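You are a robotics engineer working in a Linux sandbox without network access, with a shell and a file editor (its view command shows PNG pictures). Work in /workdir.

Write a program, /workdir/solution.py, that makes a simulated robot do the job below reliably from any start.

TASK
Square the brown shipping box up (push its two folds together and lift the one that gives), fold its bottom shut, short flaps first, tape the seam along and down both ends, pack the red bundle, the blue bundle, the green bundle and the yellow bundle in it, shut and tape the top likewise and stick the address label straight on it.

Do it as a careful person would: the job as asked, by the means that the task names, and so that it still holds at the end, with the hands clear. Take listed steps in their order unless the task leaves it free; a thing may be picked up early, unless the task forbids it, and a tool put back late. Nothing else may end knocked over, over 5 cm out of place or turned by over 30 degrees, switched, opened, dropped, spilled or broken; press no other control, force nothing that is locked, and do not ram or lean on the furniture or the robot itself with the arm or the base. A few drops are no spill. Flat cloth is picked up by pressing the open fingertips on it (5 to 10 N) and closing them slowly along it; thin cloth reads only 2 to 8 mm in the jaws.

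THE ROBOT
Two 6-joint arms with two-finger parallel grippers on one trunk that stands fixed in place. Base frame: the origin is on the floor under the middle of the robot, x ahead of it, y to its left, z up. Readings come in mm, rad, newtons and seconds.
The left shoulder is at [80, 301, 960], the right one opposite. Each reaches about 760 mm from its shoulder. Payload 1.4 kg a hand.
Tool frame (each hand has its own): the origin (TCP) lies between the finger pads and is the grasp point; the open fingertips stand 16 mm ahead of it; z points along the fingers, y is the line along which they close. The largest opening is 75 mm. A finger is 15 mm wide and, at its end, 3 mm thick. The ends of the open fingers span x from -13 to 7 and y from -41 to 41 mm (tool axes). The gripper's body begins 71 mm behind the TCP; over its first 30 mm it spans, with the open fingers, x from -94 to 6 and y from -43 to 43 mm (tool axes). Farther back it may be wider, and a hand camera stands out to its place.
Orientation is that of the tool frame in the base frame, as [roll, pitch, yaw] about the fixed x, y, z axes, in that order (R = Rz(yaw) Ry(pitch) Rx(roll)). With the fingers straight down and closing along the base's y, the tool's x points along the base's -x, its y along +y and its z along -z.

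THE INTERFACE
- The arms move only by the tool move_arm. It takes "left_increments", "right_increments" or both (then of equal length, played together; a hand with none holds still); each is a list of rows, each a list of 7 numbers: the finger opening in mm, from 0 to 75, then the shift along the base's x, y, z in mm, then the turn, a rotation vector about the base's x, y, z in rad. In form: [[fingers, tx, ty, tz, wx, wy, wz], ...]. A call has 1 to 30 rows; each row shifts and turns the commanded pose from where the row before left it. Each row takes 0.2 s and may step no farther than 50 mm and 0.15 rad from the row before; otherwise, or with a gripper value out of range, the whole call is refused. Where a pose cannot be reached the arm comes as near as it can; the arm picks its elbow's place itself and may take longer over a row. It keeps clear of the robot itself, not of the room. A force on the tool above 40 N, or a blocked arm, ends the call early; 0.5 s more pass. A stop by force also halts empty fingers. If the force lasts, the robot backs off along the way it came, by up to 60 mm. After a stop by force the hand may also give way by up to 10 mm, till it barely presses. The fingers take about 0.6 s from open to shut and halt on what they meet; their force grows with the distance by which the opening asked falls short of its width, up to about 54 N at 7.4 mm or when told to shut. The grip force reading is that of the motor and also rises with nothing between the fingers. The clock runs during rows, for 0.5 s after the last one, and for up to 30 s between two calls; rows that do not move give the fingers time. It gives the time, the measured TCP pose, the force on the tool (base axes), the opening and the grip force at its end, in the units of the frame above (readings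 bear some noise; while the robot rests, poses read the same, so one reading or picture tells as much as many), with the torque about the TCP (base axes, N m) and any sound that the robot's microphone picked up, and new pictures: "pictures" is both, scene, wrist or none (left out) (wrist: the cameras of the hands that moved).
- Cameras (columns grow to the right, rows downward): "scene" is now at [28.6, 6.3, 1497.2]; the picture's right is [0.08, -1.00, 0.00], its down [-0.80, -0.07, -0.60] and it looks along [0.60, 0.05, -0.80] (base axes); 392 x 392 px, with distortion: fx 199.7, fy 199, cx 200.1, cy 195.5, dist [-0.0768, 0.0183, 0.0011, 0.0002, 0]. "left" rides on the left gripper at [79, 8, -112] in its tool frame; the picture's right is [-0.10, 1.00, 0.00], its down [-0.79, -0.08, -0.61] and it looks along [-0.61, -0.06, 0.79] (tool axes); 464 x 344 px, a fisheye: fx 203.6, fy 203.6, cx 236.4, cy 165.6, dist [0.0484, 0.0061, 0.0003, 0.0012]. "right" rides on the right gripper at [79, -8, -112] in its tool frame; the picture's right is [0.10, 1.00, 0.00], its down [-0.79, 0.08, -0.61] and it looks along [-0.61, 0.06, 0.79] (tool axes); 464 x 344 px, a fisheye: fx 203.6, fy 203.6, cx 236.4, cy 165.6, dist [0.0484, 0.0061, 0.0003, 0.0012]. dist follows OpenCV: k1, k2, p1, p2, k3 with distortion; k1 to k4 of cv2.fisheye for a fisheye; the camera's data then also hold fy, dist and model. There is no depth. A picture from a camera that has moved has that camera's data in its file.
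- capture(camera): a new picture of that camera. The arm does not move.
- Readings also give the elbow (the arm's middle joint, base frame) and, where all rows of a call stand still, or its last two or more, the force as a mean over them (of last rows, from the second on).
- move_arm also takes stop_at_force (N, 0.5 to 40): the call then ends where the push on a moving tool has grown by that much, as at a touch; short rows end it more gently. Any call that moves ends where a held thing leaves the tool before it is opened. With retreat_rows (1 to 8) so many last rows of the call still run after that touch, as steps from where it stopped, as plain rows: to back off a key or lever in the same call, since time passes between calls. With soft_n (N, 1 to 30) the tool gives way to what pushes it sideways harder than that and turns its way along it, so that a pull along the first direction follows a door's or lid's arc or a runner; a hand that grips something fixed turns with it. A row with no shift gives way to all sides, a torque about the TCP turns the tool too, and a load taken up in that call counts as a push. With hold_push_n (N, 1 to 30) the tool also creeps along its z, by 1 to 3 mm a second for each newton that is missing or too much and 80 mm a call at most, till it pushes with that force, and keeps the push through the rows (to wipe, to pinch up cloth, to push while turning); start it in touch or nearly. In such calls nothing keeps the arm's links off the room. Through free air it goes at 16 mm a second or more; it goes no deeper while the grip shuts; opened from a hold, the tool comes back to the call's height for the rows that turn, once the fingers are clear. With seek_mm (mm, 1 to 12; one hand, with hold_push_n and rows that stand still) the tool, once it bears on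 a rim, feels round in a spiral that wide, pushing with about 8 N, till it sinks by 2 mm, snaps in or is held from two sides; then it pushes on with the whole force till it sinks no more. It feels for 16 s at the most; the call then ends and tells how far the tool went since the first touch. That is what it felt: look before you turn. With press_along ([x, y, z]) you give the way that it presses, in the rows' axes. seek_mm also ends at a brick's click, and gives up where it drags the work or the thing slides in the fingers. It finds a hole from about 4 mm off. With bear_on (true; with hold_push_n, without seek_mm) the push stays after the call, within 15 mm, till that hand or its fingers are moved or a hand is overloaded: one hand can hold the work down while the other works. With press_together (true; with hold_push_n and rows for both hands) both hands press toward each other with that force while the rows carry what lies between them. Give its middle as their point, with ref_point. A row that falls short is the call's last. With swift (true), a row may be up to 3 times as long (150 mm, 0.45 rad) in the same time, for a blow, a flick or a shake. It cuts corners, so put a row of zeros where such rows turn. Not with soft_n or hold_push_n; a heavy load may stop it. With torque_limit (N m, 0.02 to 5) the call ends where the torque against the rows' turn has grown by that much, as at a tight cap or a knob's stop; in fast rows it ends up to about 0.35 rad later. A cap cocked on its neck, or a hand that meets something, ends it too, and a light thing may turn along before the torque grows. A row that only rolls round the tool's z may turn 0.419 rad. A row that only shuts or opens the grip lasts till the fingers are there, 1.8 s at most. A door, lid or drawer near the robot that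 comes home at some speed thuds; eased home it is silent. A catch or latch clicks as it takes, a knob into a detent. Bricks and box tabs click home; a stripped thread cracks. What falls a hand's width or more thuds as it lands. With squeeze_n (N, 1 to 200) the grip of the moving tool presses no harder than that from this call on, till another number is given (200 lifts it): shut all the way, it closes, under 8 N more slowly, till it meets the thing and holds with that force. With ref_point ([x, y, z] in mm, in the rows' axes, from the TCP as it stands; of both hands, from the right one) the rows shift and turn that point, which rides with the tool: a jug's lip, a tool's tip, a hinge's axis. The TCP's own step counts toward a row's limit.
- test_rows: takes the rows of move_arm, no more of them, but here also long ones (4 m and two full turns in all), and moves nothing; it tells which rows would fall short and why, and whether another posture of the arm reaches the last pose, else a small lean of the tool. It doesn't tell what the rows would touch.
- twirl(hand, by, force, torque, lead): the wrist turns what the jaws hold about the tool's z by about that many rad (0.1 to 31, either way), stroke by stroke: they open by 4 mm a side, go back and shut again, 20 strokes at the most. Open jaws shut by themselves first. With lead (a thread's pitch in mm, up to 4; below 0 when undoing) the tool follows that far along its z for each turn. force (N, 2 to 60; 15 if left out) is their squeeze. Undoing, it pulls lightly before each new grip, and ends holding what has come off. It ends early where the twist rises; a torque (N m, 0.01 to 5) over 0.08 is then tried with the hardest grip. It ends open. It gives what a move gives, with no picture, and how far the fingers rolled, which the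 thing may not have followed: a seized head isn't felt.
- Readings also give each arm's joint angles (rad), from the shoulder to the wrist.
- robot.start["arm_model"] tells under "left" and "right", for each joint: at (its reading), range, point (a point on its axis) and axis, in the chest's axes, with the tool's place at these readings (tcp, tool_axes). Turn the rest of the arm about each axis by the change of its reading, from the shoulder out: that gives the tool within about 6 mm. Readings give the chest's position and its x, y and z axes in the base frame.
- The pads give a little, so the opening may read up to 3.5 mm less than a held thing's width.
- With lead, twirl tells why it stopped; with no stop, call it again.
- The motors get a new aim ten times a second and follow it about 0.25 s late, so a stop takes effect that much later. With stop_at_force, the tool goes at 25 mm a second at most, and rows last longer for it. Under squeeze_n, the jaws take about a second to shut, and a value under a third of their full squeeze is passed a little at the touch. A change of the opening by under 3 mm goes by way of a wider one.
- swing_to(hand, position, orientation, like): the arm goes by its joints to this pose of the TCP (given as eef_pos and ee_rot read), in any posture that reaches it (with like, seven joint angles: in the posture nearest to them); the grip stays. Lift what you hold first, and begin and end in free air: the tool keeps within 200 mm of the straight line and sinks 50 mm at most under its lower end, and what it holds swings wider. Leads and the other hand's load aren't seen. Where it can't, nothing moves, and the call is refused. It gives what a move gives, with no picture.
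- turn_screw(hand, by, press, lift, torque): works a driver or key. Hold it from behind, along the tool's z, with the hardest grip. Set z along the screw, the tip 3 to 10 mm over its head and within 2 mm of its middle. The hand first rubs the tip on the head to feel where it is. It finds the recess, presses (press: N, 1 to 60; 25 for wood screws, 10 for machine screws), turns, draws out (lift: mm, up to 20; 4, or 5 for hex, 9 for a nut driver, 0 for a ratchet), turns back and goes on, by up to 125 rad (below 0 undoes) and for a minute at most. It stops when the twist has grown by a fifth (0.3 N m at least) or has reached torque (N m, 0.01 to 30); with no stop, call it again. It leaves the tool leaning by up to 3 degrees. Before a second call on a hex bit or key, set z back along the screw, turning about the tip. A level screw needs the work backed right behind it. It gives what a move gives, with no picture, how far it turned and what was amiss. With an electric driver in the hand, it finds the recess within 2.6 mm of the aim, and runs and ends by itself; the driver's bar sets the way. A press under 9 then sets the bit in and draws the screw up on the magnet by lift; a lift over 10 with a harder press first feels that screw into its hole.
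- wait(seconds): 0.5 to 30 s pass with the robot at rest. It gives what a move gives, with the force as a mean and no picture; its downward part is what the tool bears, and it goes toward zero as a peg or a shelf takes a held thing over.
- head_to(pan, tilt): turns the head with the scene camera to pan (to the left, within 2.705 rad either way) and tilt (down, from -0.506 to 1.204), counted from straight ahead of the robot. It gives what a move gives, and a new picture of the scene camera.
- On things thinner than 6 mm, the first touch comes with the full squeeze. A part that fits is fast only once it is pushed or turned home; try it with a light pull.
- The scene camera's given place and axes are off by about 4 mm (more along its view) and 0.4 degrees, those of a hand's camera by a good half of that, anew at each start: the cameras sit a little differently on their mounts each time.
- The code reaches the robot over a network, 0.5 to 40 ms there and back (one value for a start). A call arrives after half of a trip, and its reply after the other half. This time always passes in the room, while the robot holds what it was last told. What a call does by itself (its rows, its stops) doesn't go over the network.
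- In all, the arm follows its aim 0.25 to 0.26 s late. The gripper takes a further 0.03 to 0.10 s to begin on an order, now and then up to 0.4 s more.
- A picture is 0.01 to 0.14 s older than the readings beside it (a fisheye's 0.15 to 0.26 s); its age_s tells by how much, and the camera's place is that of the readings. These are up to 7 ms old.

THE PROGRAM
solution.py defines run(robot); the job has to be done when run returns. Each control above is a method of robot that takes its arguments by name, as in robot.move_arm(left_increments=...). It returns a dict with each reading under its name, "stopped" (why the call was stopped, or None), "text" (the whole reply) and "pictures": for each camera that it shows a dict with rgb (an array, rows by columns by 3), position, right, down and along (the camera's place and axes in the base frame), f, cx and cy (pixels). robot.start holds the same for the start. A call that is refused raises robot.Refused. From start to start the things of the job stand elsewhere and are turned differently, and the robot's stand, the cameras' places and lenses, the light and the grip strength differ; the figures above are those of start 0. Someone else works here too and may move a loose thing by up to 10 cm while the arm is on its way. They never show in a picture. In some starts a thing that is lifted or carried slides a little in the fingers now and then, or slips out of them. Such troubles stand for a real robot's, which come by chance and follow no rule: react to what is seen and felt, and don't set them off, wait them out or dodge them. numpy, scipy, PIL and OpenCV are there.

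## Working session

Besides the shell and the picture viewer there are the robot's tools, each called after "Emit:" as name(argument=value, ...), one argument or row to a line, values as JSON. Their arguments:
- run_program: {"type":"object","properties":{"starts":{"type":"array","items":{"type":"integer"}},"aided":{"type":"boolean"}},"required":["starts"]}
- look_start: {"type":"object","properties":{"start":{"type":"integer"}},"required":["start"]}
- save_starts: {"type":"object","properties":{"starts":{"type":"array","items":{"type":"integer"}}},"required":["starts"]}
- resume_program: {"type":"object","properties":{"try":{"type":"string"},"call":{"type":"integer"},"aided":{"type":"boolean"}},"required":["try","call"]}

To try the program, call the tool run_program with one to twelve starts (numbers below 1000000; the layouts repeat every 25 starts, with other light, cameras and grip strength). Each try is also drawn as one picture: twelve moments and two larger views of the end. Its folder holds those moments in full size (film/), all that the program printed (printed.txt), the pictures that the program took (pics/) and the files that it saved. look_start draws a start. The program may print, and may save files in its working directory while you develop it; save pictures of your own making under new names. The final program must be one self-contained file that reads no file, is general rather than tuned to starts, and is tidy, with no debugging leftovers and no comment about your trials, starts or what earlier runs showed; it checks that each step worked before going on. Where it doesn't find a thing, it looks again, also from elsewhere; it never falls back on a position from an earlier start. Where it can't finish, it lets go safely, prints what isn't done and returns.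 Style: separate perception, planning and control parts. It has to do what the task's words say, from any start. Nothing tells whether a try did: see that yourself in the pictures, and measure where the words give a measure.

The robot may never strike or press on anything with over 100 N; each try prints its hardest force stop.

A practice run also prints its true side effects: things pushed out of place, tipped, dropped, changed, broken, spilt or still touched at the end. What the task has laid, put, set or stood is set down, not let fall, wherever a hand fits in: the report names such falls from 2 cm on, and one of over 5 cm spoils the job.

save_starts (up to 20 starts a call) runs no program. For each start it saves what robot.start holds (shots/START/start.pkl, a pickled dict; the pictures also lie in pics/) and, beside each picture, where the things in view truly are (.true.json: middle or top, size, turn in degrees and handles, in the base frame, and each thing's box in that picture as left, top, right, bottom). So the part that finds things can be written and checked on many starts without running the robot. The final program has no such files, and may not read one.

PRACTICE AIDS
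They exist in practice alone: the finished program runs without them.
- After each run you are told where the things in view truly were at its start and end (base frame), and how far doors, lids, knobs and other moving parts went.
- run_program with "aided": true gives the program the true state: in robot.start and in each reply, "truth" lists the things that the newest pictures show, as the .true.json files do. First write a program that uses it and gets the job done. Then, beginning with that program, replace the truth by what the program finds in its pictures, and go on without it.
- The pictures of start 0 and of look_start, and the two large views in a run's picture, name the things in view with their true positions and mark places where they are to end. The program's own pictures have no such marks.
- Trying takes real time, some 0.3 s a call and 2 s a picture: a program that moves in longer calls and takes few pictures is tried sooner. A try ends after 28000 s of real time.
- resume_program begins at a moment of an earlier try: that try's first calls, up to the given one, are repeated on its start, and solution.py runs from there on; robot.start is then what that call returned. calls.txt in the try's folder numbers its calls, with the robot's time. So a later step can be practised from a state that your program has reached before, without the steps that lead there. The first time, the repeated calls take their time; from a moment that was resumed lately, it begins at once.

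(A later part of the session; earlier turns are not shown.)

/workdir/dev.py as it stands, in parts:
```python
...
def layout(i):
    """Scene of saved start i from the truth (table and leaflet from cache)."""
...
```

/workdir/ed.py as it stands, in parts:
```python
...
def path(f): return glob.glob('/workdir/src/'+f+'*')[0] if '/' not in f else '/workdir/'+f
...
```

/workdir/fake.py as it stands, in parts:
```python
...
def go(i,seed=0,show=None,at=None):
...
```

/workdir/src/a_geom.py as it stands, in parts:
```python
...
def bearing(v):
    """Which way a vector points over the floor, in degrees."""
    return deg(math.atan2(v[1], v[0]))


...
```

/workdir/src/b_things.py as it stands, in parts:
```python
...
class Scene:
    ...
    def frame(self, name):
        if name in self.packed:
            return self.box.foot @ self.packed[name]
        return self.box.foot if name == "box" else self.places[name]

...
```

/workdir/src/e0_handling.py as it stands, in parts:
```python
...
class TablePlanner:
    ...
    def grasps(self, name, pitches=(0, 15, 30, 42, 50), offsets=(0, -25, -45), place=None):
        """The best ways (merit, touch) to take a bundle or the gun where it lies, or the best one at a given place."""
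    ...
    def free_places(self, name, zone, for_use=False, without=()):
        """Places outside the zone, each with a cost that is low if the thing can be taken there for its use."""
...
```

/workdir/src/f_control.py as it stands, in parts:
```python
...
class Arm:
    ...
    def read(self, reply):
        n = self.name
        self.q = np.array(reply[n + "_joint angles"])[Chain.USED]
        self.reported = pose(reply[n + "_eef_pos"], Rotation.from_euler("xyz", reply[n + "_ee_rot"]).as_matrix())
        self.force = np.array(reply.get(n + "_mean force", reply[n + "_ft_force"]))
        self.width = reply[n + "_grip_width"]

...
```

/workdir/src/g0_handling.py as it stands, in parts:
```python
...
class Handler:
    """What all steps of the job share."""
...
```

```bash
cd /workdir && cat src/e2_top.py | sed -n 1,330p
```

```text
# ============================================================================
# Planning: flaps, tape, packing and the label
# ============================================================================
def folding(box, k, turn, angle):
    """Shut fingers on the outside of flap k, in the frame of the box's foot. On short flaps they face each other."""
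    pitch = np.interp(angle, (0, 90, 135, 150), (60, 42, 25, 19)) if k < 2 else np.interp(angle, (0, 90), (60, 50))
    axes = box.HINGES[k][:3, :3] @ rz(180 + turn) @ ry(-pitch) @ DOWN
    point = apply(box.flap(k, angle), (2, (-28, 28, 0, 0)[k], 66))
    return placed(point, axes, (np.interp(angle, (30, 50), (-13, 6)), 0, 16))


def straddling(box, pitch, angle):
    """The open left hand: its right fingertip is on the left long flap, the other comes down beside the wall."""
    return placed(apply(box.flap(2, angle), (2, 0, 61)), rx(-25) @ ry(-pitch) @ DOWN, RIGHT_NAIL)


def pinching(box, k, aside, turn, pitch, angle):
    """The jaws on flap k, that far along it from its middle."""
    return box.flap(k, angle) @ pose((0, aside, 61), rz(turn) @ ry(-pitch) @ DOWN)


def rolling(box, along_seam, height, tilt):
    """The tape gun, with its roller that far toward the robot from the lid's middle, and that high over it."""
    return placed(apply(box.lid, (-along_seam, 0, height)), ry(tilt) @ rx(90), ROLLER)


def label_grasp(camera, turn, pitch=0.0):
    """The right hand's jaws over and under the label's near end, in the label's frame. Camera is 1 (left) or -1."""
    corner, aside = (KNUCKLE, -10 * camera) if camera * turn >= 0 else (NAIL, 10 * camera)
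    return placed((-36, aside - 0.3 * turn, 0), ry(pitch) @ rz(turn) @ aim(EX, camera * EY), corner)


def laying(box, side, slope, height):
    """The label's frame, when its near end is that high over the lid and its far end dips to its place."""
    ahead = 102 - math.sqrt(102 ** 2 - min(height, 55) ** 2)
    return box.foot @ placed(apply(box.lid, (ahead - 45, side, height)), ry(slope), -45 * EX)


def slipping_off(T):
    """The way by which the hand at T draws its lower finger from under the label, and leaves."""
    back = -unit(T[:3, 2] * (1, 1, 0))
    return [shifted(T, 48 * back), shifted(T, 56 * back + (0, -15, 30))]


class Planner(BoxPlanner):
    SLOTS = ((42, 12, 0), (-30, -5, 0), (42, 12, 1), (-30, -5, 1))      # a bundle's y in the box, its tilt, its layer

    def flaps(self, jobs):
        """Hands fold flaps in: {arm: (flap, start angle, end angle)}. The result is each one's pose for an angle."""
        box = self.scene.box

        def options(arm, k, start, end):
            if k == 2:
                width, manners = OPEN, [(partial(straddling, box, pitch), pitch - 30) for pitch in (12, 20, 30, 40)]
            else:
                width, manners = SHUT, [(partial(folding, box, k, turn * arm.side), turn - 15 * (k > 1))
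                                        for turn in (0, 15, 28, 38)]
            for posing, odd in manners:
                touch = Touch(arm, posing(start), width, box.flap(k, start)[:3, 0] * 25)
                poses = [box.foot @ posing(angle) for angle in np.linspace(start, end, 6)]
                sweeps = self.sweeps(arm, [touch.at(box.foot, 1), *poses], width, "box")
                yield (touch, k, posing), 0.2 * abs(odd), sweeps

        chosen = [choose(options(arm, *job), "fold the flaps") for arm, job in jobs.items()]
        return Plan([touch for touch, *_ in chosen], result={touch.arm: manner for touch, *manner in chosen})

    def swing(self, foot, bends):
        """The left hand pinches a flap and swings the box by it, after bending it to one of the bends, if any."""
        box, options = self.scene.box, []
        grips = [(2, 103, -90, pitch, 34, 1.5 * abs(pitch - 66)) for pitch in (66, 56, 74) if box.upper[1]]
        if not (bends and grips):
            grips += [(k, aside, turn, pitch, 70, 0.2 * pitch + 0.1 * abs(aside) + 3 * k)
                      for k, aside, turn, pitch
                      in product([2] if bends else range(4), (0, 45, -45), (90, -90), (0, 15, 30))
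                      if not box.upper[k] and (k > 1 or not aside)]
        for (k, *manner, width, cost), (back, up) in product(grips, ((55, 0), (15, 48))):
            start, posing = box.upper[k], partial(pinching, box, k, *manner)
            touch = Touch(self.left, posing(start), width,
                          EZ * (up + 15 * (width > 50)) - back * posing(start)[:3, 2])
            for held in bends or [start]:
                after = box.bent(k, max(0.58 * held, start)).changed(foot=foot)
                way = [*(box.foot @ posing(angle) for angle in np.linspace(start, held, 5)),
                       *(frame @ posing(np.clip(held, 0, 51)) for frame in between(box.foot, foot, 6)),
                       foot @ posing(after.upper[k])]
                way.append(way[-1] @ inv(touch.local) @ touch.at(pose(), 1))
                options.append((Plan([touch], way, after), cost + 0.15 * up - 4 * abs(held - start),
                                self.sweeps(self.left, [touch.at(box.foot, 1), *way], width, "box")))
        return choose(options, "turn the box by a flap")

    @cached_property
    def taping_feet(self):
        """At the station, or so far to its left that the gun finds room beside the box."""
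        for farthest, aside, yaw in ((455, -5, -27), (447, 25, -25), (440, 50, -24)):
            feet = self.feet(yaw, aside, min(0, farthest - self.station[0]))
            if len(self.free_places("gun", [Block(feet[0][0], (270, 200, 400))], True, ("box", *BUNDLES))) > 8:
                break
        return feet

    def can_tape(self):
        farthest = self.scene.box.foot @ rolling(self.scene.box, -175, 10, 87) @ self.TAPING_GRASP
        return Sweep(self.right, [farthest], OPEN).reach() > 5

    def hold(self, beside=False):
        """The left hand holds both long flaps down at their near end, or just the box, beside the seam."""
        box, options = self.scene.box, []
        ways = (product((0, -30), [68], (-70, -58, -45), (55, 62)) if beside else
                product([-78], [0], (-25, -15), (42, 50)))
        for x, y, turn, pitch in ways:
            local = box.lid @ placed((x, y, 0), rz(turn) @ ry(-pitch) @ DOWN, NAIL)
            touch = Touch(self.left, local, *((45, (0, 0, 30)) if beside else (OPEN, (0, 0, 70))))
            options.append((Plan([touch]), 0.1 * (turn + pitch - x),
                            self.sweeps(self.left, touch.way_in(box.foot), touch.width, "box")))
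        return choose(options, "hold the box")

    def parting(self):
        """From the foot of the tape's near end, the gun draws away till the tape parts."""
        box, arm, options = self.scene.box, self.right, []
        for far, aside, tilt in product((175, 200, 225), (-135, -105), (55, 70, 85)):
            guns = [rolling(box, 160, -58, 42), shifted(rolling(box, far, -40, tilt), EY * aside)]
            way = between(*(box.foot @ gun @ arm.grasp for gun in guns), 4)
            if math.hypot(far - 124, aside) > 135:
                options.append((way, 0.05 * tilt,
                                [Sweep(arm, way, arm.width, self.scene.blocks("table"), None, allow=8)]))
        return best_few(options, 1, -np.inf)[0][1]

    def lowering(self, grasp):
        """Options for taking the next bundle down into the box: tool poses in the frame of the box's foot.

        The bundles go to the far end, so that the near short flap can be creased down past them.
        """
        y, tilt, layer = self.SLOTS[len(self.scene.packed)]
        foot, inside = self.scene.box.foot, self.scene.only("box", *self.scene.packed)
        for pitch, lean in product((0, -8), (0, 12, 22)):
            axes = rx(tilt) @ ry(-pitch) @ rz(0 if grasp[0, 0] < 0 else 180)
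            height = 8 + 34 * layer - (PARTS["red"][0].corners() @ axes[2]).min()
            down = pose((34, y, height), axes) @ grasp
            top = pose(down[:3, 3] + (0, -0.4 * y, 200 - 34 * layer), ry(-lean) @ down[:3, :3])
            way = between(top, shifted(down, EZ * 15), 5) + [shifted(down, EX * (6 + 14 * layer))]
            poses = [foot @ T for T in way]
            yield way, 0.1 * lean - 0.4 * pitch, [
                Sweep(self.left, poses, 50, inside, allow=12),
                Sweep(self.left, poses[:-1], 45, inside, [PARTS["red"][0].at(inv(grasp))], allow=10)]

    def take_for_packing(self, name):
        return choose(((Plan([touch]), cost - merit, sweeps) for merit, touch in self.grasps(name, (18, 24), (4,))
                       for _, cost, sweeps in self.lowering(touch.local)), f"pack the {NAMES[name]}")

    @property
    def packing_place(self):
        return pose(self.spot(max(425, self.scene.places["table"][0, 3] + 105), 90, 165), rz(-25))

    def peering(self):
        """The left hand over the open box, with its camera looking in."""
        return self.scene.box.foot @ pose((-10, 0, 235), ry(-22) @ DOWN)

    def gun_returns(self, home):
        points, things = footprint(PARTS["gun"]), self.scene.blocks("gun", "table")
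        return [(nudged(home, x, y, 0), 0.3 * math.hypot(x, y)) for x, y in product((-18, 0, 18), (-22, 0, 22))
                if self.room_at(points, [nudged(home, x, y, 0)], things) > 6]

    def peeling(self, manner, without):
        """Options for taking the label. The steeper the hand, the wider it opens to get a finger under it."""
        feeder = self.scene.frame("feeder")
        for pitch in (15, 22, 28, 35, 42):
            local = label_grasp(*manner, pitch)
            touch = Touch(self.right, local, 22 + 0.65 * pitch, -34 * local[:3, 2])
            poses = touch.way_in(feeder)
            yield touch, 0.5 * (pitch - 15), [
                *self.sweeps(self.right, poses + [shifted(poses[-1], EZ * 110)], touch.width, "feeder", *without),
                Sweep(self.right, poses, touch.width, self.scene.only("feeder")[:1], allow=4, gain=5)]

    def peelings(self, *without):
        """Sets of ways (merit, plan) to take the label were these things gone, handiest first. Results are grasps."""
        manners = (1, (20, 30, 38, 45)), (1, (10, 0, -15)), (-1, (0, -12, -25, -35, -45))
        for least, (camera, turns) in product((9, 3) if without else (6, 0), manners):
            ways = [(merit - 0.2 * abs(turn - 32), Plan([touch], result=label_grasp(camera, turn)))
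                    for turn in turns for merit, touch in best_few(self.peeling((camera, turn), without), 1, least)]
            if ways:
                yield ways
        yield []

    def sticking(self, box, grasp):
        """Options for laying the label: its side of the seam, its slope, and the turn of the hand that presses it."""
        for side, slope, turn in product((-40, 42), (19, 26, 33), (-65, -90, -115)):
            poses = [laying(box, side, slope, h) @ grasp for h in (110, 50, 15)]
            poses += slipping_off(poses[-1])
            presses = [self.smoothing(x, y, turn).at(box.foot, off)
                       for x, y, off in ((30, side, 0), (30, side + 120, 2), (-32, side, 0))]
            low = Sweep(self.right, poses[2:], 8, [part.at(box.foot) for part in box.parts], gain=4)
            pressing = Sweep(self.left, presses, 24, self.scene.only(*self.FIXED))
            yield (side, slope, turn), 0.5 * (slope - 19) - 0.1 * turn, [
                *self.sweeps(self.right, poses, 8, "box", "gun"), low, pressing, Meeting(low, pressing)]

    def label_plans(self, box, peelings, least=6):
        """Those of the peelings after which the label can be laid on this box, the best first."""
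        plans = [(a + b, plan) for a, plan in peelings
                 for b, _ in best_few(self.sticking(box, plan.result), 1, least)]
        return [plan for _, plan in sorted(plans, key=lambda p: -p[0])]

    def take_label(self):
        for peelings in self.peelings():
            for plan in self.label_plans(self.scene.box, peelings, 3):
                return plan
        raise NoRoom("there is no room or reach to take the label and lay it on the box")

    def label_feet(self):
        """Where the box could stand for labelling and, at a high cost, on its way there."""
        peelings = next(self.peelings("gun", "box"))
        return [(foot, cost + 0.4 * abs(yaw) + 80 * (not self.label_plans(self.scene.box.changed(foot=foot), peelings)))
                for yaw in (0, 12, 24, 36) for foot, cost in self.feet(yaw, aside=70)[:3]]

    def smoothing(self, x, y, turn):
        """The left hand's fingertips on the lid."""
        return Touch(self.left, self.scene.box.lid @ placed((x, y, 0), rz(turn) @ ry(-GRIPPING) @ DOWN, NAIL),
                     24, (0, 0, 30))
```

```bash
cd /workdir && cat mklay.py; cat fake.py; cat fk.sh; ls tmp/lay* 2>/dev/null | head
```

```text
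exec(open('/workdir/dev.py').read())
import json
def pview(run,name):
    j=json.load(open(f'/workdir/runs/{run}/pics/{name}.json')); j=j.get('camera',j) if isinstance(j.get('camera'),dict) else j
    j['rgb']=cv2.imread(f'/workdir/runs/{run}/pics/{name}.png')[...,::-1]; j.setdefault('f',j.get('fx')); return View(j,name.split('_')[1])
if __name__=='__main__':
  ims=[]
  for i in range(15,25):
    S=Scene(); E=Eyes(S); v=pview(f'074_start{i}','004_scene'); E.survey(v)
    w=[(E.find(n,[v]) or type('x',(),{'worth':0})).worth for n in NAMES]
    T=true_places(truth0(i)); print(i,S.places['table'][:2,3].round(),S.places['leaflet'][:2,3].round(),np.round(w,2),[round(gap(S.places[k],T[k])[0]) for k in T if k in S.places])
    S.places.update({k:v@pose(R=rz(180*(k in BUNDLES))) for k,v in T.items()}); pickle.dump((S.places,S.box.foot),open(f'/workdir/tmp/layout{i}.pkl','wb')); ims.append(topview(S,str(i)))
  save('a',grid(ims,4),.85)
# planning check with an ideal robot and ideal eyes: fake.py LAYOUTS...
exec(open('/workdir/dev.py').read())
import time,traceback
class Fake:
    Refused=RuntimeError
    def __init__(f): s=f.start=start(0); f.r=dict(s); f.C=chains(); f.m={h:np.array(s[h+'_joint angles'])[Chain.USED] for h in HANDS}; f.t=0
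    def wait(f,seconds): f.t+=seconds; return f.r
    def head_to(f,**k): return f.r
    def swing_to(f,**k): f.r.update(stopped=None); return f.r
    fault=None; calls=0; shear=42
    def move_arm(f,**k):
        before={h:a.q.copy() for h,a in f.rig.arms.items()}; r=f.move0(**k); f.calls+=1
        if f.fault and k and f.fault(f):
            h=[h for h in HANDS if h+'_increments' in k][-1]; a=f.rig.arms[h]; r['stopped']=f'stopped ({h} hand): force'; r['heard']=''
            st=[x for x in traceback.extract_stack() if 'src/g' in x.filename]; f.last='>'.join(x.name+str(x.lineno) for x in st[1:])
            if a.load and f.R.random()<.6:
                T=a.goal@inv(a.grasp); P=pose((*T[:2,3],TABLE+(29 if a.thing=='gun' else 17)),rz(bearing(T[:3,0]))); S=f.rig.scene
                if (clearance(apply(P,footprint(PARTS[a.thing])),0,S.blocks('table'))>3 and S.only('table')[0].distance(apply(P,(60*(a.thing=='gun'),0,-35)))<0) or a.thing!='gun' and (np.abs((inv(S.box.foot)@P)[:2,3])<(100,70)).all():
                    r['stopped']=f'stopped ({h} hand): the held thing left'; f.dropped[a.thing]=P; f.last+=' DROP'
        return r
    def move0(f,**k):
        for h,a in f.rig.arms.items():
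            f.r[h+'_joint angles']=list(np.insert(a.aimed,2,0)); w=a.grip; S=f.rig.scene
            if w==0:
                n=a.thing or min(S.places,key=lambda n:gap(S.places[n],a.goal)[0])
                w=Handler.GRIPPED[n][0] if n in Handler.GRIPPED and (a.thing or gap(S.places[n],a.goal)[0]<70) else 2.6
                if h=='right' and min([b.distance(a.goal[:3,3]) for b in S.only('gun')]+[99])<5: w=22
            f.r[h+'_grip_width']=w
        f.t+=.5+.2*max(len(k.get(h+'_increments',[])) for h in HANDS); f.r.update(text='',stopped=None,heard='rip'); return f.r
def jitter(S,seed):
    R=np.random.default_rng(seed)
    for n in NAMES:
        old=S.frame(n)
        for _ in range(30):
            d=R.uniform(-1,1,3)*((45,45,90) if n in BUNDLES else (25,25,8)); S.put(n,nudged(old,*d))
            P=apply(S.frame(n),footprint(S.parts(n)))
            if clearance(P,0,S.blocks(n,'table'))>12 and (S.only('table')[0].distance(P*(1,1,0)+(0,0,735))<0).all() and np.hypot(*(S.frame(n)[:2,3]-(60,300 if n in BUNDLES else -300)))<700: break
        else: S.put(n,old)
def rich(x):
    if isinstance(x,dict):
        d={k:rich(v) for k,v in x.items() if k!='__class'}
        if '__class' not in x: return d
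        c=globals()[x['__class']]; o=c.__new__(c); o.__dict__.update(d); return o
    return type(x)(rich(v) for v in x) if isinstance(x,(list,tuple)) else x
def restore(job,run,call):
    L=[r for r in load(run) if r['n']<=call]; st=rich(pickle.loads(L[-1]['state']))
    for a in job.arms: a.__dict__.update(st[a.name])
    job.rig.head_mount=st['head']; job.scene.__dict__.update(st['scene']); job.__dict__.update(st['job']); return L
def go(i,seed=0,show=None,at=None):
    S=layout(i); f=Fake(); job=Job(f); f.rig=job.rig
    if seed: jitter(S,seed*100+i)
    job.scene.__dict__.update(S.__dict__); job.gun_home=S.places['gun']; sc=job.scene
    R=np.random.default_rng(i+seed*100)
    for a in job.arms: a.offsets=np.radians([.4,.4,.6,2.5,1,3])*R.normal(size=6); a.shift=R.normal(size=3)*(8,3,3)
    job.views=lambda *a,**k:[]; job.eyes.find=lambda n,v,*a,**k:sc.knows(n); log=[]
    def shear(v,g): sc.box=g[0] if g[0].upright else g[0].raised(f.shear) if g[0].shear>60 else g[-1]; return sc.box.shear
    job.eyes.shear=shear; exec(open('/workdir/fake_eyes.py').read(),globals(),locals())
    for m in('pick','drag'):
        def w(n,*a,_f=getattr(job,m),_m=m,**k): r=_f(n,*a,**k); log.append(_m[0]+':'+n[:3] if _m=='pick' or n=='box' else 'RAKE%.0f'%deg(math.acos(-a[0].touches[0].local[2,2]))); return r
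        setattr(job,m,w)
    def _st(_f=job.stick):
        g=job.right.grasp; log.append('L(%d %.0f y%.0f %s)'%(np.sign(g[1,0]),bearing(g[:3,2]),sc.box.yaw,_bf(job.plan.sticking(sc.box,g),1,-99)[0][1])) if os.environ.get('LAB') else 0; return _f()
    job.stick=_st
    play=job.rig.play; warn={}
    def checked(tracks,*a,**k):
        st=[x for x in traceback.extract_stack() if 'src/' in x.filename]; n=max(map(len,tracks.values()))
        if st[-1].name!='travel':
            Q={a:np.array([tracks[a][min(i,len(tracks[a])-1)][0] if a in tracks else a.aimed for i in range(n)])[::-3] for a in job.arms}
            w={'apart':arms_apart(job.left,Q[job.left],job.right,Q[job.right]).min()}
            for a in tracks:
                p,r=a.outline(Q[a]); w[a.name[0]+'slack']=deg(a.chain.slack(Q[a]).min())-1; w[a.name[0]+'body']=arm_clearance(a,Q[a],[]).min()-5
                for nm in sc.places:
                    if nm!='table' and gap(sc.places[nm],a.goal)[0]>110: w[a.name[0]+nm]=clearance(p,r,sc.only(nm)).min()
            g=[x for x in st if 'src/g' in x.filename]; g=([x for x in g if 'g1' in x.filename][-1:] or g[1:2])+g[-1:]
            for key,v in w.items():
                if v<0: key=f'{g[0].name}{g[0].lineno}.{g[1].name}:{key}'; warn[key]=min(warn.get(key,0),round(v))
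        return play(tracks,*a,**k) if False else play(tracks,**k)
    job.rig.play=checked
    job.rig.view=lambda *a,**k:None
    job.park(*job.arms); t0=time.process_time(); res='ok'; ims=[topview(sc,f'{i}/{seed}')]
    first,last=int(os.environ.get('FROM',1)),int(os.environ.get('TO',99)); ck=lambda k:f'/workdir/tmp/ck/{i}_{seed}_{k}.pkl'
    while first>1 and not os.path.exists(ck(first)): first-=1
    if first>1:
        A,s,j,f.r,f.t=pickle.load(open(ck(first),'rb')); sc.__dict__.update(s); job.__dict__.update(j)
        for a,d in zip(job.arms,A): a.__dict__.update(d)
    if os.environ.get('SCATTER'):
        R=np.random.default_rng(i+1000*int(os.environ['SCATTER'])); ck=lambda k:'/dev/null'
        for n in BUNDLES:
            old=sc.frame(n)
            for _ in range(50):
                sc.put(n,nudged(old,*(rz(R.uniform(0,360))@EX*R.uniform(50,100))[:2],R.uniform(-60,60))); P=apply(sc.frame(n),footprint(PARTS[n]))
                if clearance(P,0,sc.blocks(n,'table')+[Block(job.plan.packing_place,(250,180,300))])>4 and (sc.only('table')[0].distance(P*(1,1,0)+(0,0,735))<0).all() and np.hypot(*(sc.frame(n)[:2,3]-(60,300)))<720: break
            else: sc.put(n,old)
        ims=[topview(sc,str(i))]
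    if os.environ.get('FALL'):
        R=np.random.default_rng(i+1000*int(os.environ['FALL'])); ck=lambda k:'/dev/null'; f.stance=sc.gun_stance=int(R.choice([0,0,1,1,2,2,3,3,4])); del sc.places['gun']
        while True:
            G=pose((R.uniform(430,620),R.uniform(-420,-130),TABLE+29),rz(R.uniform(0,360)))@pose(-apply(sc.stance('gun'),(100,10,0))*(1,1,0)); P=apply(G,footprint(sc.parts('gun')))
            if clearance(P,0,sc.blocks('table'))>2: break
        job.tape=job.take_gun; f.dropped['gun']=G; sc.gun_stance=None; H=G@GUN_STANCES[f.stance]; v=H[:3,3]-(60,-300,0); log.append('S%d r%.0f a%.0f'%(f.stance,np.hypot(*v[:2]),wrap(bearing(H[:3,0])-bearing(v),360)))
    if at: restore(job,at[0],int(at[1])); first=int(at[2]); i=at[0]; f.move_arm()
    for k,(what,step,*args) in enumerate(job.steps()):
        if first<=k<=last:
            pickle.dump(([a.__dict__ for a in job.arms],sc.__dict__,{k:v for k,v in job.__dict__.items() if not callable(v) and k not in('rig','left','right','scene','eyes','plan','arms')},{k:v for k,v in f.r.items() if k!='pictures'},f.t),open(ck(k),'wb'))
            if os.environ.get('INJECT'):
                f.R=np.random.default_rng([int(os.environ['INJECT']),k,i if not at else 0]); n=f.calls+f.R.integers(1,[0,45,16,10,40,50,35,30,20,20,20,45,50,40,18][k]); f.fault=lambda f:f.calls==n; f.last=''
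            try: job.attempt(step,*args) if f.fault else step(*args)
            except Trouble as e:
                res=f'FAIL {k} {what}: {e} @'+'<'.join(x.name+str(x.lineno) for x in traceback.extract_tb(e.__traceback__)[:0:-1] if 'src/g' in x.filename)+f' box{sc.box.foot[:2,3].round()} {sc.box.yaw:.0f}'+(' AFTER '+f.last if f.fault else '')
                if 'room or reach' in str(e) and os.environ.get('WHY'):
                    for opts in FAILED[-int(os.environ['WHY']):]:
                        rank=sorted(((min(min(s.reach(),s.room()) for s in sw),n) for n,(_,_,sw) in enumerate(opts[:300])),reverse=True)
                        for v,n in rank[:2]:
                            m,s=min(enumerate(opts[n][2]),key=lambda s:min(s[1].reach(),s[1].room())); res+=f'\n    {s.arm.name} opt{n} sweep{m} {v:.0f} '+culprit(s,sc)
                    res+='\n   '
                if 'free way' in str(e):
                    arm,a,b,o,op=ROUTES[-1]
                    for q in(a,b): res+=f'\n    {arm.name} {arm.pose_at(q)[:3,3].round()} q{np.degrees(q).round()} '+culprit(Sweep(arm,[arm.pose_at(q)],None,[],None),sc)+(f' apart {arms_apart(arm,q[None],o,op[None])}' if o else '')
                break
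            if show==k: ims.append(topview(sc,what))
    print(f'{i}/{seed}',res,*log,warn or '',f't={f.t:.0f} cpu={time.process_time()-t0:.0f}',flush=True)
    if res!='ok': ims.append(topview(sc,'FAIL',dots=[a.outline(a.aimed)[0] for a in job.arms]))
    return job,(ims if len(ims)>1 else [])
FAILED=[]; _bf=best_few; os.makedirs('/workdir/tmp/ck',exist_ok=True)
_rt=route; ROUTES=[]
def route(arm,a,b,blocks,other=None,op=None):
    r=_rt(arm,a,b,blocks,other,op)
    if r is None: ROUTES.append((arm,a,b,other,op))
    return r
def best_few(o,*a):
    o=list(o); r=_bf(o,*a)
    if not r: FAILED.append(o); del FAILED[:-10]
    return r
def one(a): return go(0,at=a.split(':'))[1] if ':' in a else go(*map(int,a.split('/')),show=int(os.environ.get('SHOW',-1)))[1]
if __name__=='__main__':
    import multiprocessing as mp
    ims=sum(mp.Pool(2).map(one,sys.argv[1:],1),[])
    if ims: save('a',grid(ims[-16:],4),.85)
# compact fake: only failures and unusual warnings
cd /workdir; python3 fake.py "$@" 2>&1 | sed "s/ [pd]:[a-z]*//g; s/'fold[0-9]*.fold:apart': -[1-4],\? \?//; s/'smooth[0-9]*.smooth:apart': -[1-5],\? \?//; s/'[a-z_0-9.]*:.slack': -1,\? \?//g" | grep -v "ok \({}\)\? t=" | tail -${T:-30}
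tmp/lay0.pkl
tmp/lay1.pkl
tmp/lay10.pkl
tmp/lay11.pkl
tmp/lay12.pkl
tmp/lay13.pkl
tmp/lay14.pkl
tmp/lay3.pkl
tmp/lay4.pkl
tmp/lay5.pkl
```

```bash
cd /workdir && sed -n 83,150p src/e1_box.py; cat src/e0_handling.py
```

```text
    def feet(self, yaw, aside=0.0, ahead=0.0):
        """Places at and about the station, with their costs."""
        return [(pose(self.station + (x + ahead, y + aside, 0), rz(yaw)), 0.2 * math.hypot(x, y))
                for x, y in ((0, 0), (-20, 0), (20, 0), (0, -30), (0, 30))]

    def turn(self, angle, feet):
        for _, plan in sorted(self.turns(self.scene.box, angle, feet), key=lambda o: -o[0]):
            return plan
        raise NoRoom("there is no room or reach to turn the box")

    def turning_feet(self, ends):
        """Where the box could stand for a quarter turn."""
        return [(foot, cost) for foot, cost in self.feet(0) + self.feet(0, aside=70)
                if any(self.turns(self.scene.box.changed(foot=foot), 90, ends))]

    def turns(self, box, angle, feet):
        """Ways (merit, plan) to squeeze the box, tip it away from the robot by the angle, and set it on a foot.

        The hands take it near the side that goes up, so that it hangs right even if it pivots on the fingertips.
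        """
        depth, half, _ = np.abs(box.stance) @ (box.LENGTH, box.WIDTH, box.HEIGHT - box.CARD) / 2
        middle = apply(box.middle, EZ * 13.5 * ((box.lower == box.SHUT) * 2.3 - (box.upper == box.SHUT)))
        if angle:
            middle -= (min(60, depth - 15), 0, -8 if box.upright else 4)
        shares = np.linspace(0, 1, 7)
        for (foot, cost), pivot in product(feet, (0, 10, 20) if angle else [0]):
            boxes = [box.changed(foot=blend(box.foot, foot, s), stance=ry(angle * s) @ box.stance) for s in shares]
            resting = [b.foot @ b.middle @ inv(box.middle) @ placed(middle, ry(-pivot * s), middle)
                       for b, s in zip(boxes, shares)]
            way = [box.foot, *(shifted(frame, EZ * 14 * (angle > 0)) for frame in resting), resting[-1]]
            best = [best_few(self.squeezes(arm, middle + EY * half * arm.side, way, angle), 1)
                    for arm in (self.left, self.right)]
            room = clearance(apply(np.array(way[2:]), footprint(box.parts)), 0, self.scene.blocks("box", "table")).min()
            if all(best) and room > 3:
                (a, left), (b, right) = best[0][0], best[1][0]
                yield (min(a, b, room) - cost - abs(pivot - 10 * box.upright) / 2,
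                       Plan([left, right], way[1:], boxes[-1].settled()))

    def squeezes(self, arm, point, way, angle):
        manners = [(pitch, -EX, NAIL, abs(pitch - 23)) for pitch in (10, 15, 19, 23, 27, 33, 42, 55)]
        if not angle:
            manners += [(pitch, EX, KNUCKLE, 0) for pitch in (30, 45, 60, 75, 90)]
        for slant, (pitch, camera, edge, cost) in product((20, 27, GRIPPING, 44)[:3 if angle else 4], manners):
            fingers = (math.sin(rad(slant)), -arm.side * math.cos(rad(slant)), 0)
            axes = ry(pitch) @ rx(3 * arm.side * (angle > 0)) @ aim(fingers, camera)
            touch = Touch(arm, placed(point, axes, edge), 20 if angle else 66, (0, 30 * arm.side, 0))
            poses = [touch.at(way[0], 1), *(touch.at(frame) for frame in way), touch.at(way[-1], 1)]
            yield touch, 0.1 * (abs(slant - 31) + (cost if angle else 90 - pitch)) + 12 * (slant > GRIPPING), [
                *self.sweeps(arm, poses, touch.width, "box"),
                Sweep(arm, poses[1:2], touch.width, self.scene.only("box"), allow=ROOMY)]


# ============================================================================
# Planning: moving things about on the table
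# ============================================================================
class Touch:
    """A hand on a thing: its pose in the thing's frame, its opening, and its way off in the thing's axes."""

    def __init__(self, arm, local, width, away=None, thicker=6):
        self.arm, self.local, self.width = arm, local, width
        self.thicker = thicker      # by how much the thing may be thicker here than where it is usually held
        self.away = 45 * EZ - 30 * local[:3, 2] if away is None else vec(*away)

    def at(self, frame, off=0.0):
        return frame @ shifted(self.local, off * self.away)

    def way_in(self, frame):
        return [self.at(frame, off) for off in (1, 0.6, 0.3, 0)]


class Plan:
    """The hands on a thing, and the frames through which they take it."""

    def __init__(self, touches, way=(), result=None):
        self.touches, self.way, self.result = list(touches), list(way), result
        self.arms = [t.arm for t in self.touches]


def footprint(parts, margin=0.0):
    return np.vstack([type(p)(p.place, 2 * p.half + (0, 2 * margin, 0)).filling(30) for p in parts if p.half[2]])


class TablePlanner:
    """Chooses grasps, and places for the flat box, the bundles and the tape gun."""
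    FIXED = ("leaflet", "feeder")
    TAPING_GRASP = pose((40, 0, -6), ry(-10) @ rz(180) @ DOWN)      # the only way round that reaches the box's ends
    GUN_LOOKOUT = pose((370, -410, 1000), rz(35) @ ry(-15) @ DOWN)

    def __init__(self, left, right, scene):
        self.left, self.right, self.scene = left, right, scene

    def arm_for(self, name):
        return self.left if name in BUNDLES else self.right

    def spot(self, x, y, margin):
        """A point on the table, taken a little nearer if the instruction card stands within the margin behind it."""
        edge = apply(self.scene.places["leaflet"], np.outer(np.linspace(-1, 1, 20), EY * LEAFLET.half))
        return vec(np.clip(edge[np.abs(edge[:, 1] - y) < 100, 0].min(initial=np.inf) - margin, x - 22, x), y, TABLE)

    @property
    def station(self):
        """Where the box is worked on."""
        return self.spot(np.clip(self.scene.places["table"][0, 3] + 120, 435, 470), 25, 170)

    @staticmethod
    def parked(arm):
        """Out of the scene camera's view."""
        return pose((200, 560 * arm.side, 1000), rz(50 * arm.side) @ DOWN)

    def vantage_points(self):
        """Tool poses from which both hand cameras see the flat box and the instruction card, in varied postures."""
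        target = self.scene.box.foot[:3, 3] + (90, 0, 20)

        def looking(arm, x, y, z, roll):
            eye = vec(x, y * arm.side, z)
            return placed(eye, aim(target - eye, -EZ) @ rz(roll * arm.side) @ ry(18), (79, 0, -112))

        cameras = [(450, 400, 930, 0), (450, 280, 1000, 45), (250, 250, 1000, 90),
                   (250, 100, 1000, -90), (250, -50, 1000, 0), (250, 250, 1000, -90)]
        return [{self.left: looking(self.left, *cameras[a]), self.right: looking(self.right, *cameras[b])}
                for a, b in ((2, 5), (1, 3), (0, 4), (4, 0), (3, 1), (5, 2))]

    def lookouts(self, name):
        """A hand, and poses from which its camera sees what the box may hide from the head."""
        arm = self.arm_for(name)
        return arm, [pose((x, y * arm.side, 960), rz(turn * arm.side) @ ry(-pitch) @ DOWN)
                     for x, y, turn, pitch in ((440, 320, -30, 10), (260, 400, 0, -10))]

    def way_out(self, arm):
        """A short straight way to more room."""
        T, things = arm.goal, self.scene.blocks()
        if Sweep(arm, [T], arm.grip, things, None).room() > 2 * ROOMY:
            return T
        ways = [60 * unit(up * EZ - back * T[:3, 2] + aside * arm.side * EY)
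                for up, back, aside in ((1, 0, 0), (1, 1, 0), (0, 1, 0), (1, 0, 2), (1, 1, 1))]
        options = [(shifted(T, way), 0, [Sweep(arm, [shifted(T, way / 2), shifted(T, way)], arm.grip, things, None)])
                   for way in ways]
        return best_few(options, 1, -np.inf)[0][1]

    def sweeps(self, arm, poses, width, *without, held=()):
        """The poses against the things, and against the table, which the hand may come closer to."""
        return [Sweep(arm, poses, width, self.scene.only("table"), allow=1.0, gain=4.0),
                Sweep(arm, poses, width, self.scene.blocks("table", *without), held)]

    def room_at(self, points, places, blocks):
        """For each place of a thing, how far its points stay from the blocks, and its middle from the table's rim."""
        points = apply(np.array(places), points)
        top = self.scene.only("table")[0]
        inside = -top.excess(apply(inv(top.place), points.mean(1)))[:, :2].max(1)
        return np.minimum(inside - 48, clearance(points, 0, blocks))

    def in_the_way(self, name, zone):
        return clearance(apply(self.scene.frame(name), footprint(self.scene.parts(name))), 0, zone) < 0

    def neighbours(self, name):
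        """The box and the bundles that lie close to a bundle, the nearest first."""
        points = apply(self.scene.frame(name), footprint(PARTS[name]))
        gaps = {other: min(block.distance(points).min() for block in self.scene.only(other))
                for other in ("box", *BUNDLES)
                if other != name and other not in self.scene.packed and self.scene.knows(other)}
        return [other for other in sorted(gaps, key=gaps.get) if gaps[other] < 150]

    def grasps(self, name, pitches=(0, 15, 30, 42, 50), offsets=(0, -25, -45), place=None):
        """The best ways (merit, touch) to take a bundle or the gun where it lies, or the best one at a given place."""
        def option(local, width, cost):
            touch = Touch(self.arm_for(name), local, width)
            return touch, cost, self.sweeps(touch.arm, touch.way_in(place), width, name)

        place, count = (self.scene.frame(name), 8) if place is None else (place, 1)
        if name == "gun":
            options = [option(pose((u, 0, -4), ry(-pitch) @ DOWN), width, 0.05 * (pitch - u - width))
                       for pitch, u, width in product(pitches, (30, 10), (55, 42)) if not self.scene.gun_stance]
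            return best_few(options, count) or best_few(self.fallen_gun_grasps(pitches, place), 3 * count)
        return best_few((option(pose(R=rz(turn)) @ placed((u, 0, -8), ry(-pitch) @ DOWN, NAIL), width,
                                -0.1 * u - 0.5 * (width - 72))
                         for turn, pitch, u, width in product((0, 180), pitches, offsets, (72, 60))), count)

    def fallen_gun_grasps(self, pitches, place):
        """Options for taking the gun by its handle from any side, or by its roll if it stands on edge."""
        arm, stance, gun = self.right, self.scene.stance("gun"), [part.at(place) for part in self.scene.parts("gun")]
        spots = [(EX * u, slant, abs(slant) / 5, 54) for u in (45, 10, -25) for slant in (0, -20, 20, -36, 36)]
        if abs(stance[2, 2]) < 0.5:
            spots.append((ROLL, 0, 32, OPEN))
        for (point, slant, short, width), turn, pitch in product(spots, (0, 180), pitches):
            axes = rz(turn) @ rx(slant) @ ry(-pitch) @ DOWN
            touch = Touch(arm, placed(apply(stance, point), axes, EZ * short), width, thicker=width - 34)
            way = touch.way_in(place)
            yield touch, 0.3 * abs(slant) - 0.04 * point[0], [
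                *self.sweeps(arm, way, width, "gun"), Sweep(arm, way, width, gun, gain=3.0)]

    def taping_grasp(self):
        return Touch(self.right, self.TAPING_GRASP, 55, (-8, 0, 58))

    def take_gun(self):
        touch = self.taping_grasp()
        sweeps = self.sweeps(self.right, touch.way_in(self.scene.frame("gun")), touch.width, "gun")
        return choose([(Plan([touch]), 0, sweeps)], "take the tape gun")

    def free_places(self, name, zone, for_use=False, without=()):
        """Places outside the zone, each with a cost that is low if the thing can be taken there for its use."""
        arm, height = (self.right, 29) if name == "gun" else (self.left, 17)
        radii, turns = ((range(230, 561, 25), (-112, -98, -85, -72, -35, 0, 35, 72, 85, 98, 112)) if name == "gun" else
                        (range(290, 511, 27), (-30, 0, 30, 150, 180, 210)))
        places = np.array([pose((*arm.chain.base[:2], TABLE + height), rz(way)) @ pose(EX * radius, rz(turn))
                           for radius in radii for way in np.arange(-70, 70, 1500 / radius) for turn in turns])
        things, points = self.scene.blocks(name, "table", *without), footprint(PARTS[name])
        places = places[self.room_at(points[::9], places, things + zone) > -20]
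        room = np.minimum(self.room_at(points, places, things) - 8, self.room_at(points, places, zone))
        if name == "gun":
            ways = places[:, None] @ np.array(self.taping_grasp().way_in(pose()))
            spare = MM_PER_RAD * arm.chain.slack(arm.solve(ways, rough=True)).min(1)
            spare = np.minimum(spare, arm_clearance(arm, arm.solve(ways[:, -1]), things, 55, ()))
        else:
            spare = clearance(apply(places, footprint(PARTS[name], 18)), 0, things)
        costs = 12 * ramp(spare, 22, 8) + 20 * (spare < 8) + 6 * ramp(room, 20, 6)
        fit = (room > 6) & ((costs <= 20) | (not for_use))
        near_rim = ramp(self.room_at(points, places, []), 75, 10)       # should it slip, it would fall to the floor
        return list(zip(places[fit], (costs + 5 * near_rim)[fit]))

    def leavings(self, name, touch):
        """Ways to set a thing down: the touch, the parts in the hand that may jut out of its place, and a cost.

        If the hand can't lay the gun flat, it leaves it to tip over onto its side plate, or at least stands it on edge.
        """
        arm, grasp = touch.arm, inv(self.scene.stance(name)) @ touch.local
        body = apply(grasp, [point for point in hand_outline(OPEN) if point[2] < -30])
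        if name != "gun" or body[:, 2].min() > -17:
            return [(Touch(arm, grasp, min(touch.width, 62)), (), 0)]
        held, width = [part.at(inv(grasp)) for part in PARTS[name]], min(touch.width + 10, OPEN)
        stances = [(propped(lean, edge), cost)
                   for lean, cost in ((25, 0), (40, 3), (55, 8), (90, 60)) for edge in GUN_EDGES]
        return [(Touch(arm, stance @ grasp, width, 20 * EZ - 65 * (stance @ grasp)[:3, 2]), held, cost)
                for stance, cost in stances + [(GUN_STANCES[1], 120)] if apply(stance, body)[:, 2].min() > -17]

    def move(self, name, places, grasps=None):
        """Take a thing to one of the places (with their costs). The plan's result is the touch that leaves it there."""
        now = grasps[0][1].arm.goal if grasps else self.scene.frame(name)
        places = sorted(((place, cost + 0.01 * gap(now, place)[0]) for place, cost in places), key=lambda p: p[1])
        frames, things = np.reshape([place for place, _ in places], (-1, 4, 4)), self.scene.blocks("table", name)
        ways = [(touch, leaving, held, cost - merit) for merit, touch in grasps or self.grasps(name)
                for leaving, held, cost in self.leavings(name, touch)]
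        options = []
        for touch, leaving, held, awkward in ways:
            reached = touch.arm.chain.slack(touch.arm.solve(frames @ leaving.local, rough=True)) > 0
            options += [(Plan([touch], [place], leaving), cost + awkward,
                         [Sweep(touch.arm, leaving.way_in(place), leaving.width, things, held)])
                        for place, cost in list(compress(places, reached))[:min(250, 2000 // len(ways))]]
        return choose(options, f"move the {NAMES[name]}")

    def pressings(self, name, out):
        """Touches on top of a thing, with their costs. The axes `out`, in its frame, have x away from the shoulder."""
        arm, spots = self.arm_for(name), [(vec(u, 0, 17), abs(u) / 12) for u in (-48, -25, 0, 25, 48)]
        if name == "gun":
            stance = self.scene.stance(name)
            top = apply(stance, ROLL) + EZ * (55 - 28 * abs(stance[2, 2]))
            spots = [(top - out[:, 0] * nearer, nearer / 6) for nearer in (0, 30)]
        for pitch, (spot, odd) in product((12, 30, 38, 45), spots):
            yield (Touch(arm, placed(spot, out @ ry(-pitch) @ DOWN, NAIL), 24),
                   odd + np.interp(pitch, (12, GRIPPING, 45), (4, 0, 5)))
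        if name in BUNDLES:     # on its side the hand reaches farther: one finger presses, one hangs before the rim
            body, ahead = PARTS[name][0], out[:, 0]
            for pitch, side, (spot, odd) in product((36, 42), (1, -1), spots[::2]):
                to_rim = ((body.half + spot * np.sign(ahead)) / (np.abs(ahead) + 1e-6)).min()
                hanging, width = spot - out @ (to_rim + 6, 0, 28), 28 / math.sin(rad(pitch))
                local = placed(hanging, out @ ry(-pitch) @ DOWN @ rz(90 * side), (-3, -side * width / 2, 16))
                if body.distance(hanging) > 4:
                    yield Touch(arm, local, width), odd + 0.2 * pitch

    def rake(self, name, zone):
        """Press on a thing that can't be grasped where it lies, and draw it nearer and into line with the arm."""
        now, parts = self.scene.frame(name), self.scene.parts(name)
        arm, things = self.arm_for(name), self.scene.blocks(name, "table")
        out, turns = rz(bearing(now[:3, 3] - arm.chain.base)), [0] if name == "gun" else range(-50, 51, 25)
        ways, options = [], []
        for heading, far, turn in product((*range(-90, 91, 15), *range(120, 241, 30)), (40, 80, 120, 170), turns):
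            way = between(now, nudged(now, *(out @ rz(heading) @ EX * -far)[:2], turn), 5)
            room = self.room_at(footprint(parts), way, things)
            if room[1:].min() > min(room[0] - 1, 8):
                reach = way[-1][:2, 3] - arm.chain.base[:2]
                askew = abs(wrap(bearing(way[-1][:3, 0]) - bearing(reach), 180))
                beside = self.room_at(footprint(parts, 18), way[-1:], things + zone)[0]
                awkward = max(0, math.hypot(*reach) + 2 * askew - 570, 320 - math.hypot(*reach))
                ways.append((0.15 * awkward + 12 * ramp(beside, 15, -15) + 0.02 * far, way))
        touches = [(touch, odd) for touch, odd in self.pressings(name, now[:3, :3].T @ out)
                   if Sweep(arm, [touch.at(now)], touch.width).reach() > 0]
        for cost, way in sorted(ways, key=lambda w: w[0])[:50]:
            merit = max([-10, *(merit for merit, _ in self.grasps(name, (10, 30, 48), (0, -45), way[-1]))])
            for touch, odd in touches:
                poses = [touch.at(now, 1), *(touch.at(frame) for frame in way)]
                options.append((Plan([touch], way[1:]), cost + odd - merit, self.sweeps(arm, poses, touch.width, name)))
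        return choose(options, f"draw the {NAMES[name]} nearer")
```

```bash
cd /workdir && grep -n "def layout" -A32 dev.py; FROM=3 TO=3 WHY=4 python3 fake.py 184; python3 - <<'E'
import sys; sys.argv=['x']
exec(open('/workdir/dev.py').read())
for i in [*range(25),184]:
    S=layout(i); P=S.places; print(i,'table %.0f'%P['table'][0,3],'card',P['leaflet'][:2,3].round(),'%.0f'%bearing(P['leaflet'][:3,0]),'box',S.box.foot[:2,3].round(),'feeder',P['feeder'][:2,3].round(),'%.0f'%bearing(P['feeder'][:3,0]))
E
```

```text
63:def layout(i):
64-    """Scene of saved start i from the truth (table and leaflet from cache)."""
65-    S=Scene(); f=f'/workdir/tmp/layout{i}.pkl'
66-    if i>=100: return synthetic(i)
67-    if not os.path.exists(f):
68-        L=load(f'037_start{i}') if i in(0,1,2,3,5,7,8,9) else [start(i)]
69-        v=viewof(replay(L),([r for r in L if r.get('tag')=='scene'] or L)[0],'scene'); E=Eyes(S); E.survey(v)
70-        if len(L)==1: S.places['table']=pose((*{4:(210,50),6:(260,-50),10:(260,50),11:(260,-50),12:(260,-50),13:(260,100),14:(260,100)}[i],TABLE))
71-        for n in NAMES: E.find(n,[v])
72-        S.places.update({k:v@pose(R=rz(180*(k in BUNDLES))) for k,v in true_places(truth0(i)).items()}); pickle.dump((S.places,S.box.foot),open(f,'wb'))
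73-    S.places,foot=pickle.load(open(f,'rb')); S.put('box',foot); S.places.setdefault('gun',pose((450,-330,769),rz(8))); return S
74-RGB=dict(brown=(190,150,100),white=(255,255,255),red=(220,0,0),blue=(0,80,220),green=(0,160,0),yellow=(220,200,0),orange=(230,120,0),dark=(50,50,50))
75-def topview(S,tag='',k=.3,extra=(),dots=()):
76-    im=np.full((int(850*k),int(1400*k),3),90,np.uint8)
77-    px=lambda p:np.c_[(750-p[:,1])*k,(950-p[:,0])*k].round().astype(np.int32)
78-    for b in S.blocks()+list(extra):
79-        h=cv2.convexHull(px(b.corners()))
80-        if b.colour or b.half[1]>600: cv2.fillConvexPoly(im,h,RGB.get(b.colour,(160,160,160)))
81-        if b.colour in(None,'brown'): cv2.polylines(im,[h],True,(0,0,0))
82-    for x in range(200,900,100):
83-        for y in range(-600,701,100): cv2.circle(im,tuple(px(np.array([[x,y]]))[0]),1 if y else 2,(0,255,255),-1)
84-    for s in(1,-1):
85-        for r in(480,640): cv2.circle(im,tuple(px(np.array([[60,300*s]]))[0]),int(r*k),(120,120,200))
86-    for d in dots:
87-        for u in px(d): cv2.circle(im,tuple(u),0,(255,0,255),-1)
88-    cv2.putText(im,str(tag),(4,14),0,.5,(255,255,0)); return im
89-def culprit(sw,scene):
90-    pts,rad_=sw.arm.outline(sw.track,sw.width,sw.held); out=[]
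91-    for n,bl in [(n,scene.only(n)) for n in (*scene.places,'box',*scene.packed)]+[('body',BODY)]:
92-        d=np.min([b.distance(pts[:,3:])-rad_[3:] for b in bl],0); k,j=np.unravel_index(d.argmin(),d.shape); j+=3
93-        if d.min()<12: out.append(f"{n}:{d.min():.0f}@{k}/"+(f'limb{j}' if j<15 else str(apply(inv(sw.arm.pose_at(sw.track[k])),pts[k,j]).round().astype(int))))
94-    ua=np.array([cdist(p[15:],p[:6]).min() for p in pts])-45
95-    m=np.degrees(np.minimum(sw.track-sw.arm.chain.lo,sw.arm.chain.hi-sw.track)); k,j=np.unravel_index(m.argmin(),m.shape)
184/0 FAIL 3 standing the box bottom up: there is no room or reach to turn the box @approach91<tip148<quarter_turn143<stand_up116 box[440.  65.] 0
    right opt9 sweep0 1 slack j4:0@10 box:-2@4/[-24 -10   6]
    right opt18 sweep0 -3 slack j4:-1@10 box:-2@0/[-14  21  -4]
    right opt8 sweep0 -18 slack j4:-6@10 box:-2@0/[  6 -10 -14]
    right opt16 sweep0 -22 slack j4:-8@0 box:-2@4/[ 6 10 16]
    right opt18 sweep0 -4 slack j4:-1@10 box:-2@3/[  6 -10 -25]
    right opt9 sweep0 -4 slack j4:-1@10 box:-2@4/[ 6 10 16]
    right opt0 sweep0 3 slack j4:1@0 box:-2@4/[ 6 10 16]
    right opt9 sweep0 2 slack j4:1@10 box:-2@0/[  6 -10 -14]
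     t=95 cpu=45
0 table 310 card [785. -10.] 2 box [510. -24.] feeder [ 569. -488.] 10
1 table 357 card [818.  71.] -1 box [492. 144.] feeder [ 511. -345.] -16
2 table 259 card [625. -95.] -4 box [427.   2.] feeder [ 500. -427.] -13
3 table 313 card [805. 240.] 0 box [469. 178.] feeder [ 406. -342.] -25
4 table 355 card [787.  23.] -5 box [487.  75.] feeder [ 544. -398.] -9
5 table 208 card [660. -15.] 12 box [345.  38.] feeder [ 290. -396.] 6
6 table 250 card [736. -19.] 0 box [451. -27.] feeder [ 428. -471.] 2
7 table 211 card [675.  -5.] 0 box [369.  80.] feeder [ 324. -383.] 4
8 table 262 card [735.  15.] 6 box [482. -31.] feeder [ 402. -512.] 16
9 table 307 card [781. 112.] -7 box [492.  59.] feeder [ 553. -467.] -8
10 table 259 card [742.  27.] 6 box [458.  70.] feeder [ 413. -377.] -36
11 table 254 card [737. -67.] -0 box [453. -74.] feeder [ 427. -517.] 2
12 table 260 card [762. -17.] 3 box [470. -16.] feeder [ 557. -484.] -5
13 table 250 card [651.  95.] 4 box [477. 113.] feeder [ 389. -335.] 7
14 table 255 card [727. 130.] -0 box [534. 120.] feeder [ 535. -358.] 22
15 table 217 card [690. -30.] 8 box [439. -18.] feeder [ 456. -493.] -36
16 table 316 card [750. 100.] -2 box [467. 113.] feeder [ 446. -404.] 17
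17 table 261 card [750. 140.] 0 box [461. 131.] feeder [ 435. -320.] 0
18 table 208 card [665. -20.] -14 box [448.  19.] feeder [ 449. -427.] -37
19 table 313 card [815. -40.] -4 box [472. -39.] feeder [ 567. -515.] 13
20 table 259 card [760.  95.] 2 box [503. 109.] feeder [ 353. -395.] -27
21 table 364 card [835.  10.] -8 box [545.  66.] feeder [ 557. -405.] -29
22 table 316 card [760. 140.] -8 box [513.   7.] feeder [ 595. -440.] -28
23 table 307 card [780. 100.] 4 box [483.  29.] feeder [ 549. -399.] 8
24 table 262 card [765.  30.] -2 box [431.  51.] feeder [ 341. -461.] 14
184 table 260 card [706.  11.] 4 box [510. -96.] feeder [ 350. -561.] -10
```

View /workdir/tmp/a.png

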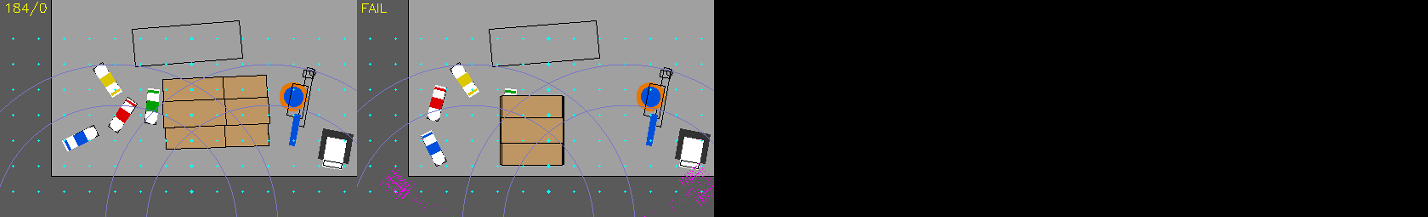

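```bash
cd /workdir && grep -n "def synthetic" -A25 dev.py; cat > tmp/q.py <<'E'
import sys,os; sys.path.insert(0,'/workdir'); os.environ['TO']='1'
import fake
from fake import *
_s=Handler.shift
def shift(self,name,zone,for_use=False):
    print('shift',name,self.scene.frame(name)[:2,3].round(),'grasps',len(self.plan.grasps(name)),'places',len(self.plan.free_places(name,zone,for_use)),'no zone',len(self.plan.free_places(name,[],for_use)))
    return _s(self,name,zone,for_use)
Handler.shift=shift
job,_=go(184); print(job.scene.places['table'][:2,3],job.scene.box.foot[:2,3])
E
python3 tmp/q.py
```

```text
98:def synthetic(i):
99-    R=np.random.default_rng(i); U=R.uniform
100-    while True:
101-        S=Scene(); T=S.places['table']=pose((R.choice([210,260,260,310,360]),R.choice([-100,-50,0,50,100]),TABLE))
102-        S.places['leaflet']=T@pose((U(370,500),U(-100,140),0),rz(U(-10,10)))
103-        def sample(n):
104-            if n=='box': return T@pose((U(130,280),U(-20,80),0),rz(np.clip(R.normal()*14,-28,28)))
105-            if n=='gun': return T@pose((U(90,205),U(-315,-240),29),rz(U(-12,12)))
106-            if n=='feeder': return T@pose((U(85,295),U(-470,-410),75),rz(np.clip(R.normal()*17,-36,36)))
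107-            x,y={'red':(170,320),'blue':(140,460),'green':(345,300),'yellow':(325,460)}[n]
108-            return T@pose((x+U(-90,90),y+U(-80,80),17),rz(U(0,360)))
109-        for n in NAMES:
110-            for _ in range(40):
111-                S.put(n,sample(n)); F=S.frame(n); P=apply(F,footprint(S.parts(n)))
112-                if clearance(P,0,S.blocks(n,'table'))>12 and (S.only('table')[0].distance(P*(1,1,0)+(0,0,735))<0).all() and (np.hypot(*(F[:2,3]-(60,300)))<700 if n in BUNDLES else F[0,3]<dict(box=540,gun=500,feeder=575)[n]): break
113-            else: break
114-        else: return S
shift red [500. 271.] grasps 8 places 22 no zone 232
shift blue [410. 435.] grasps 8 places 54 no zone 354
shift green [534. 154.] grasps 8 places 0 no zone 350
184/0 ok p:red p:blu d:box  t=56 cpu=11
[ 260. -100.] [440. -20.]
```

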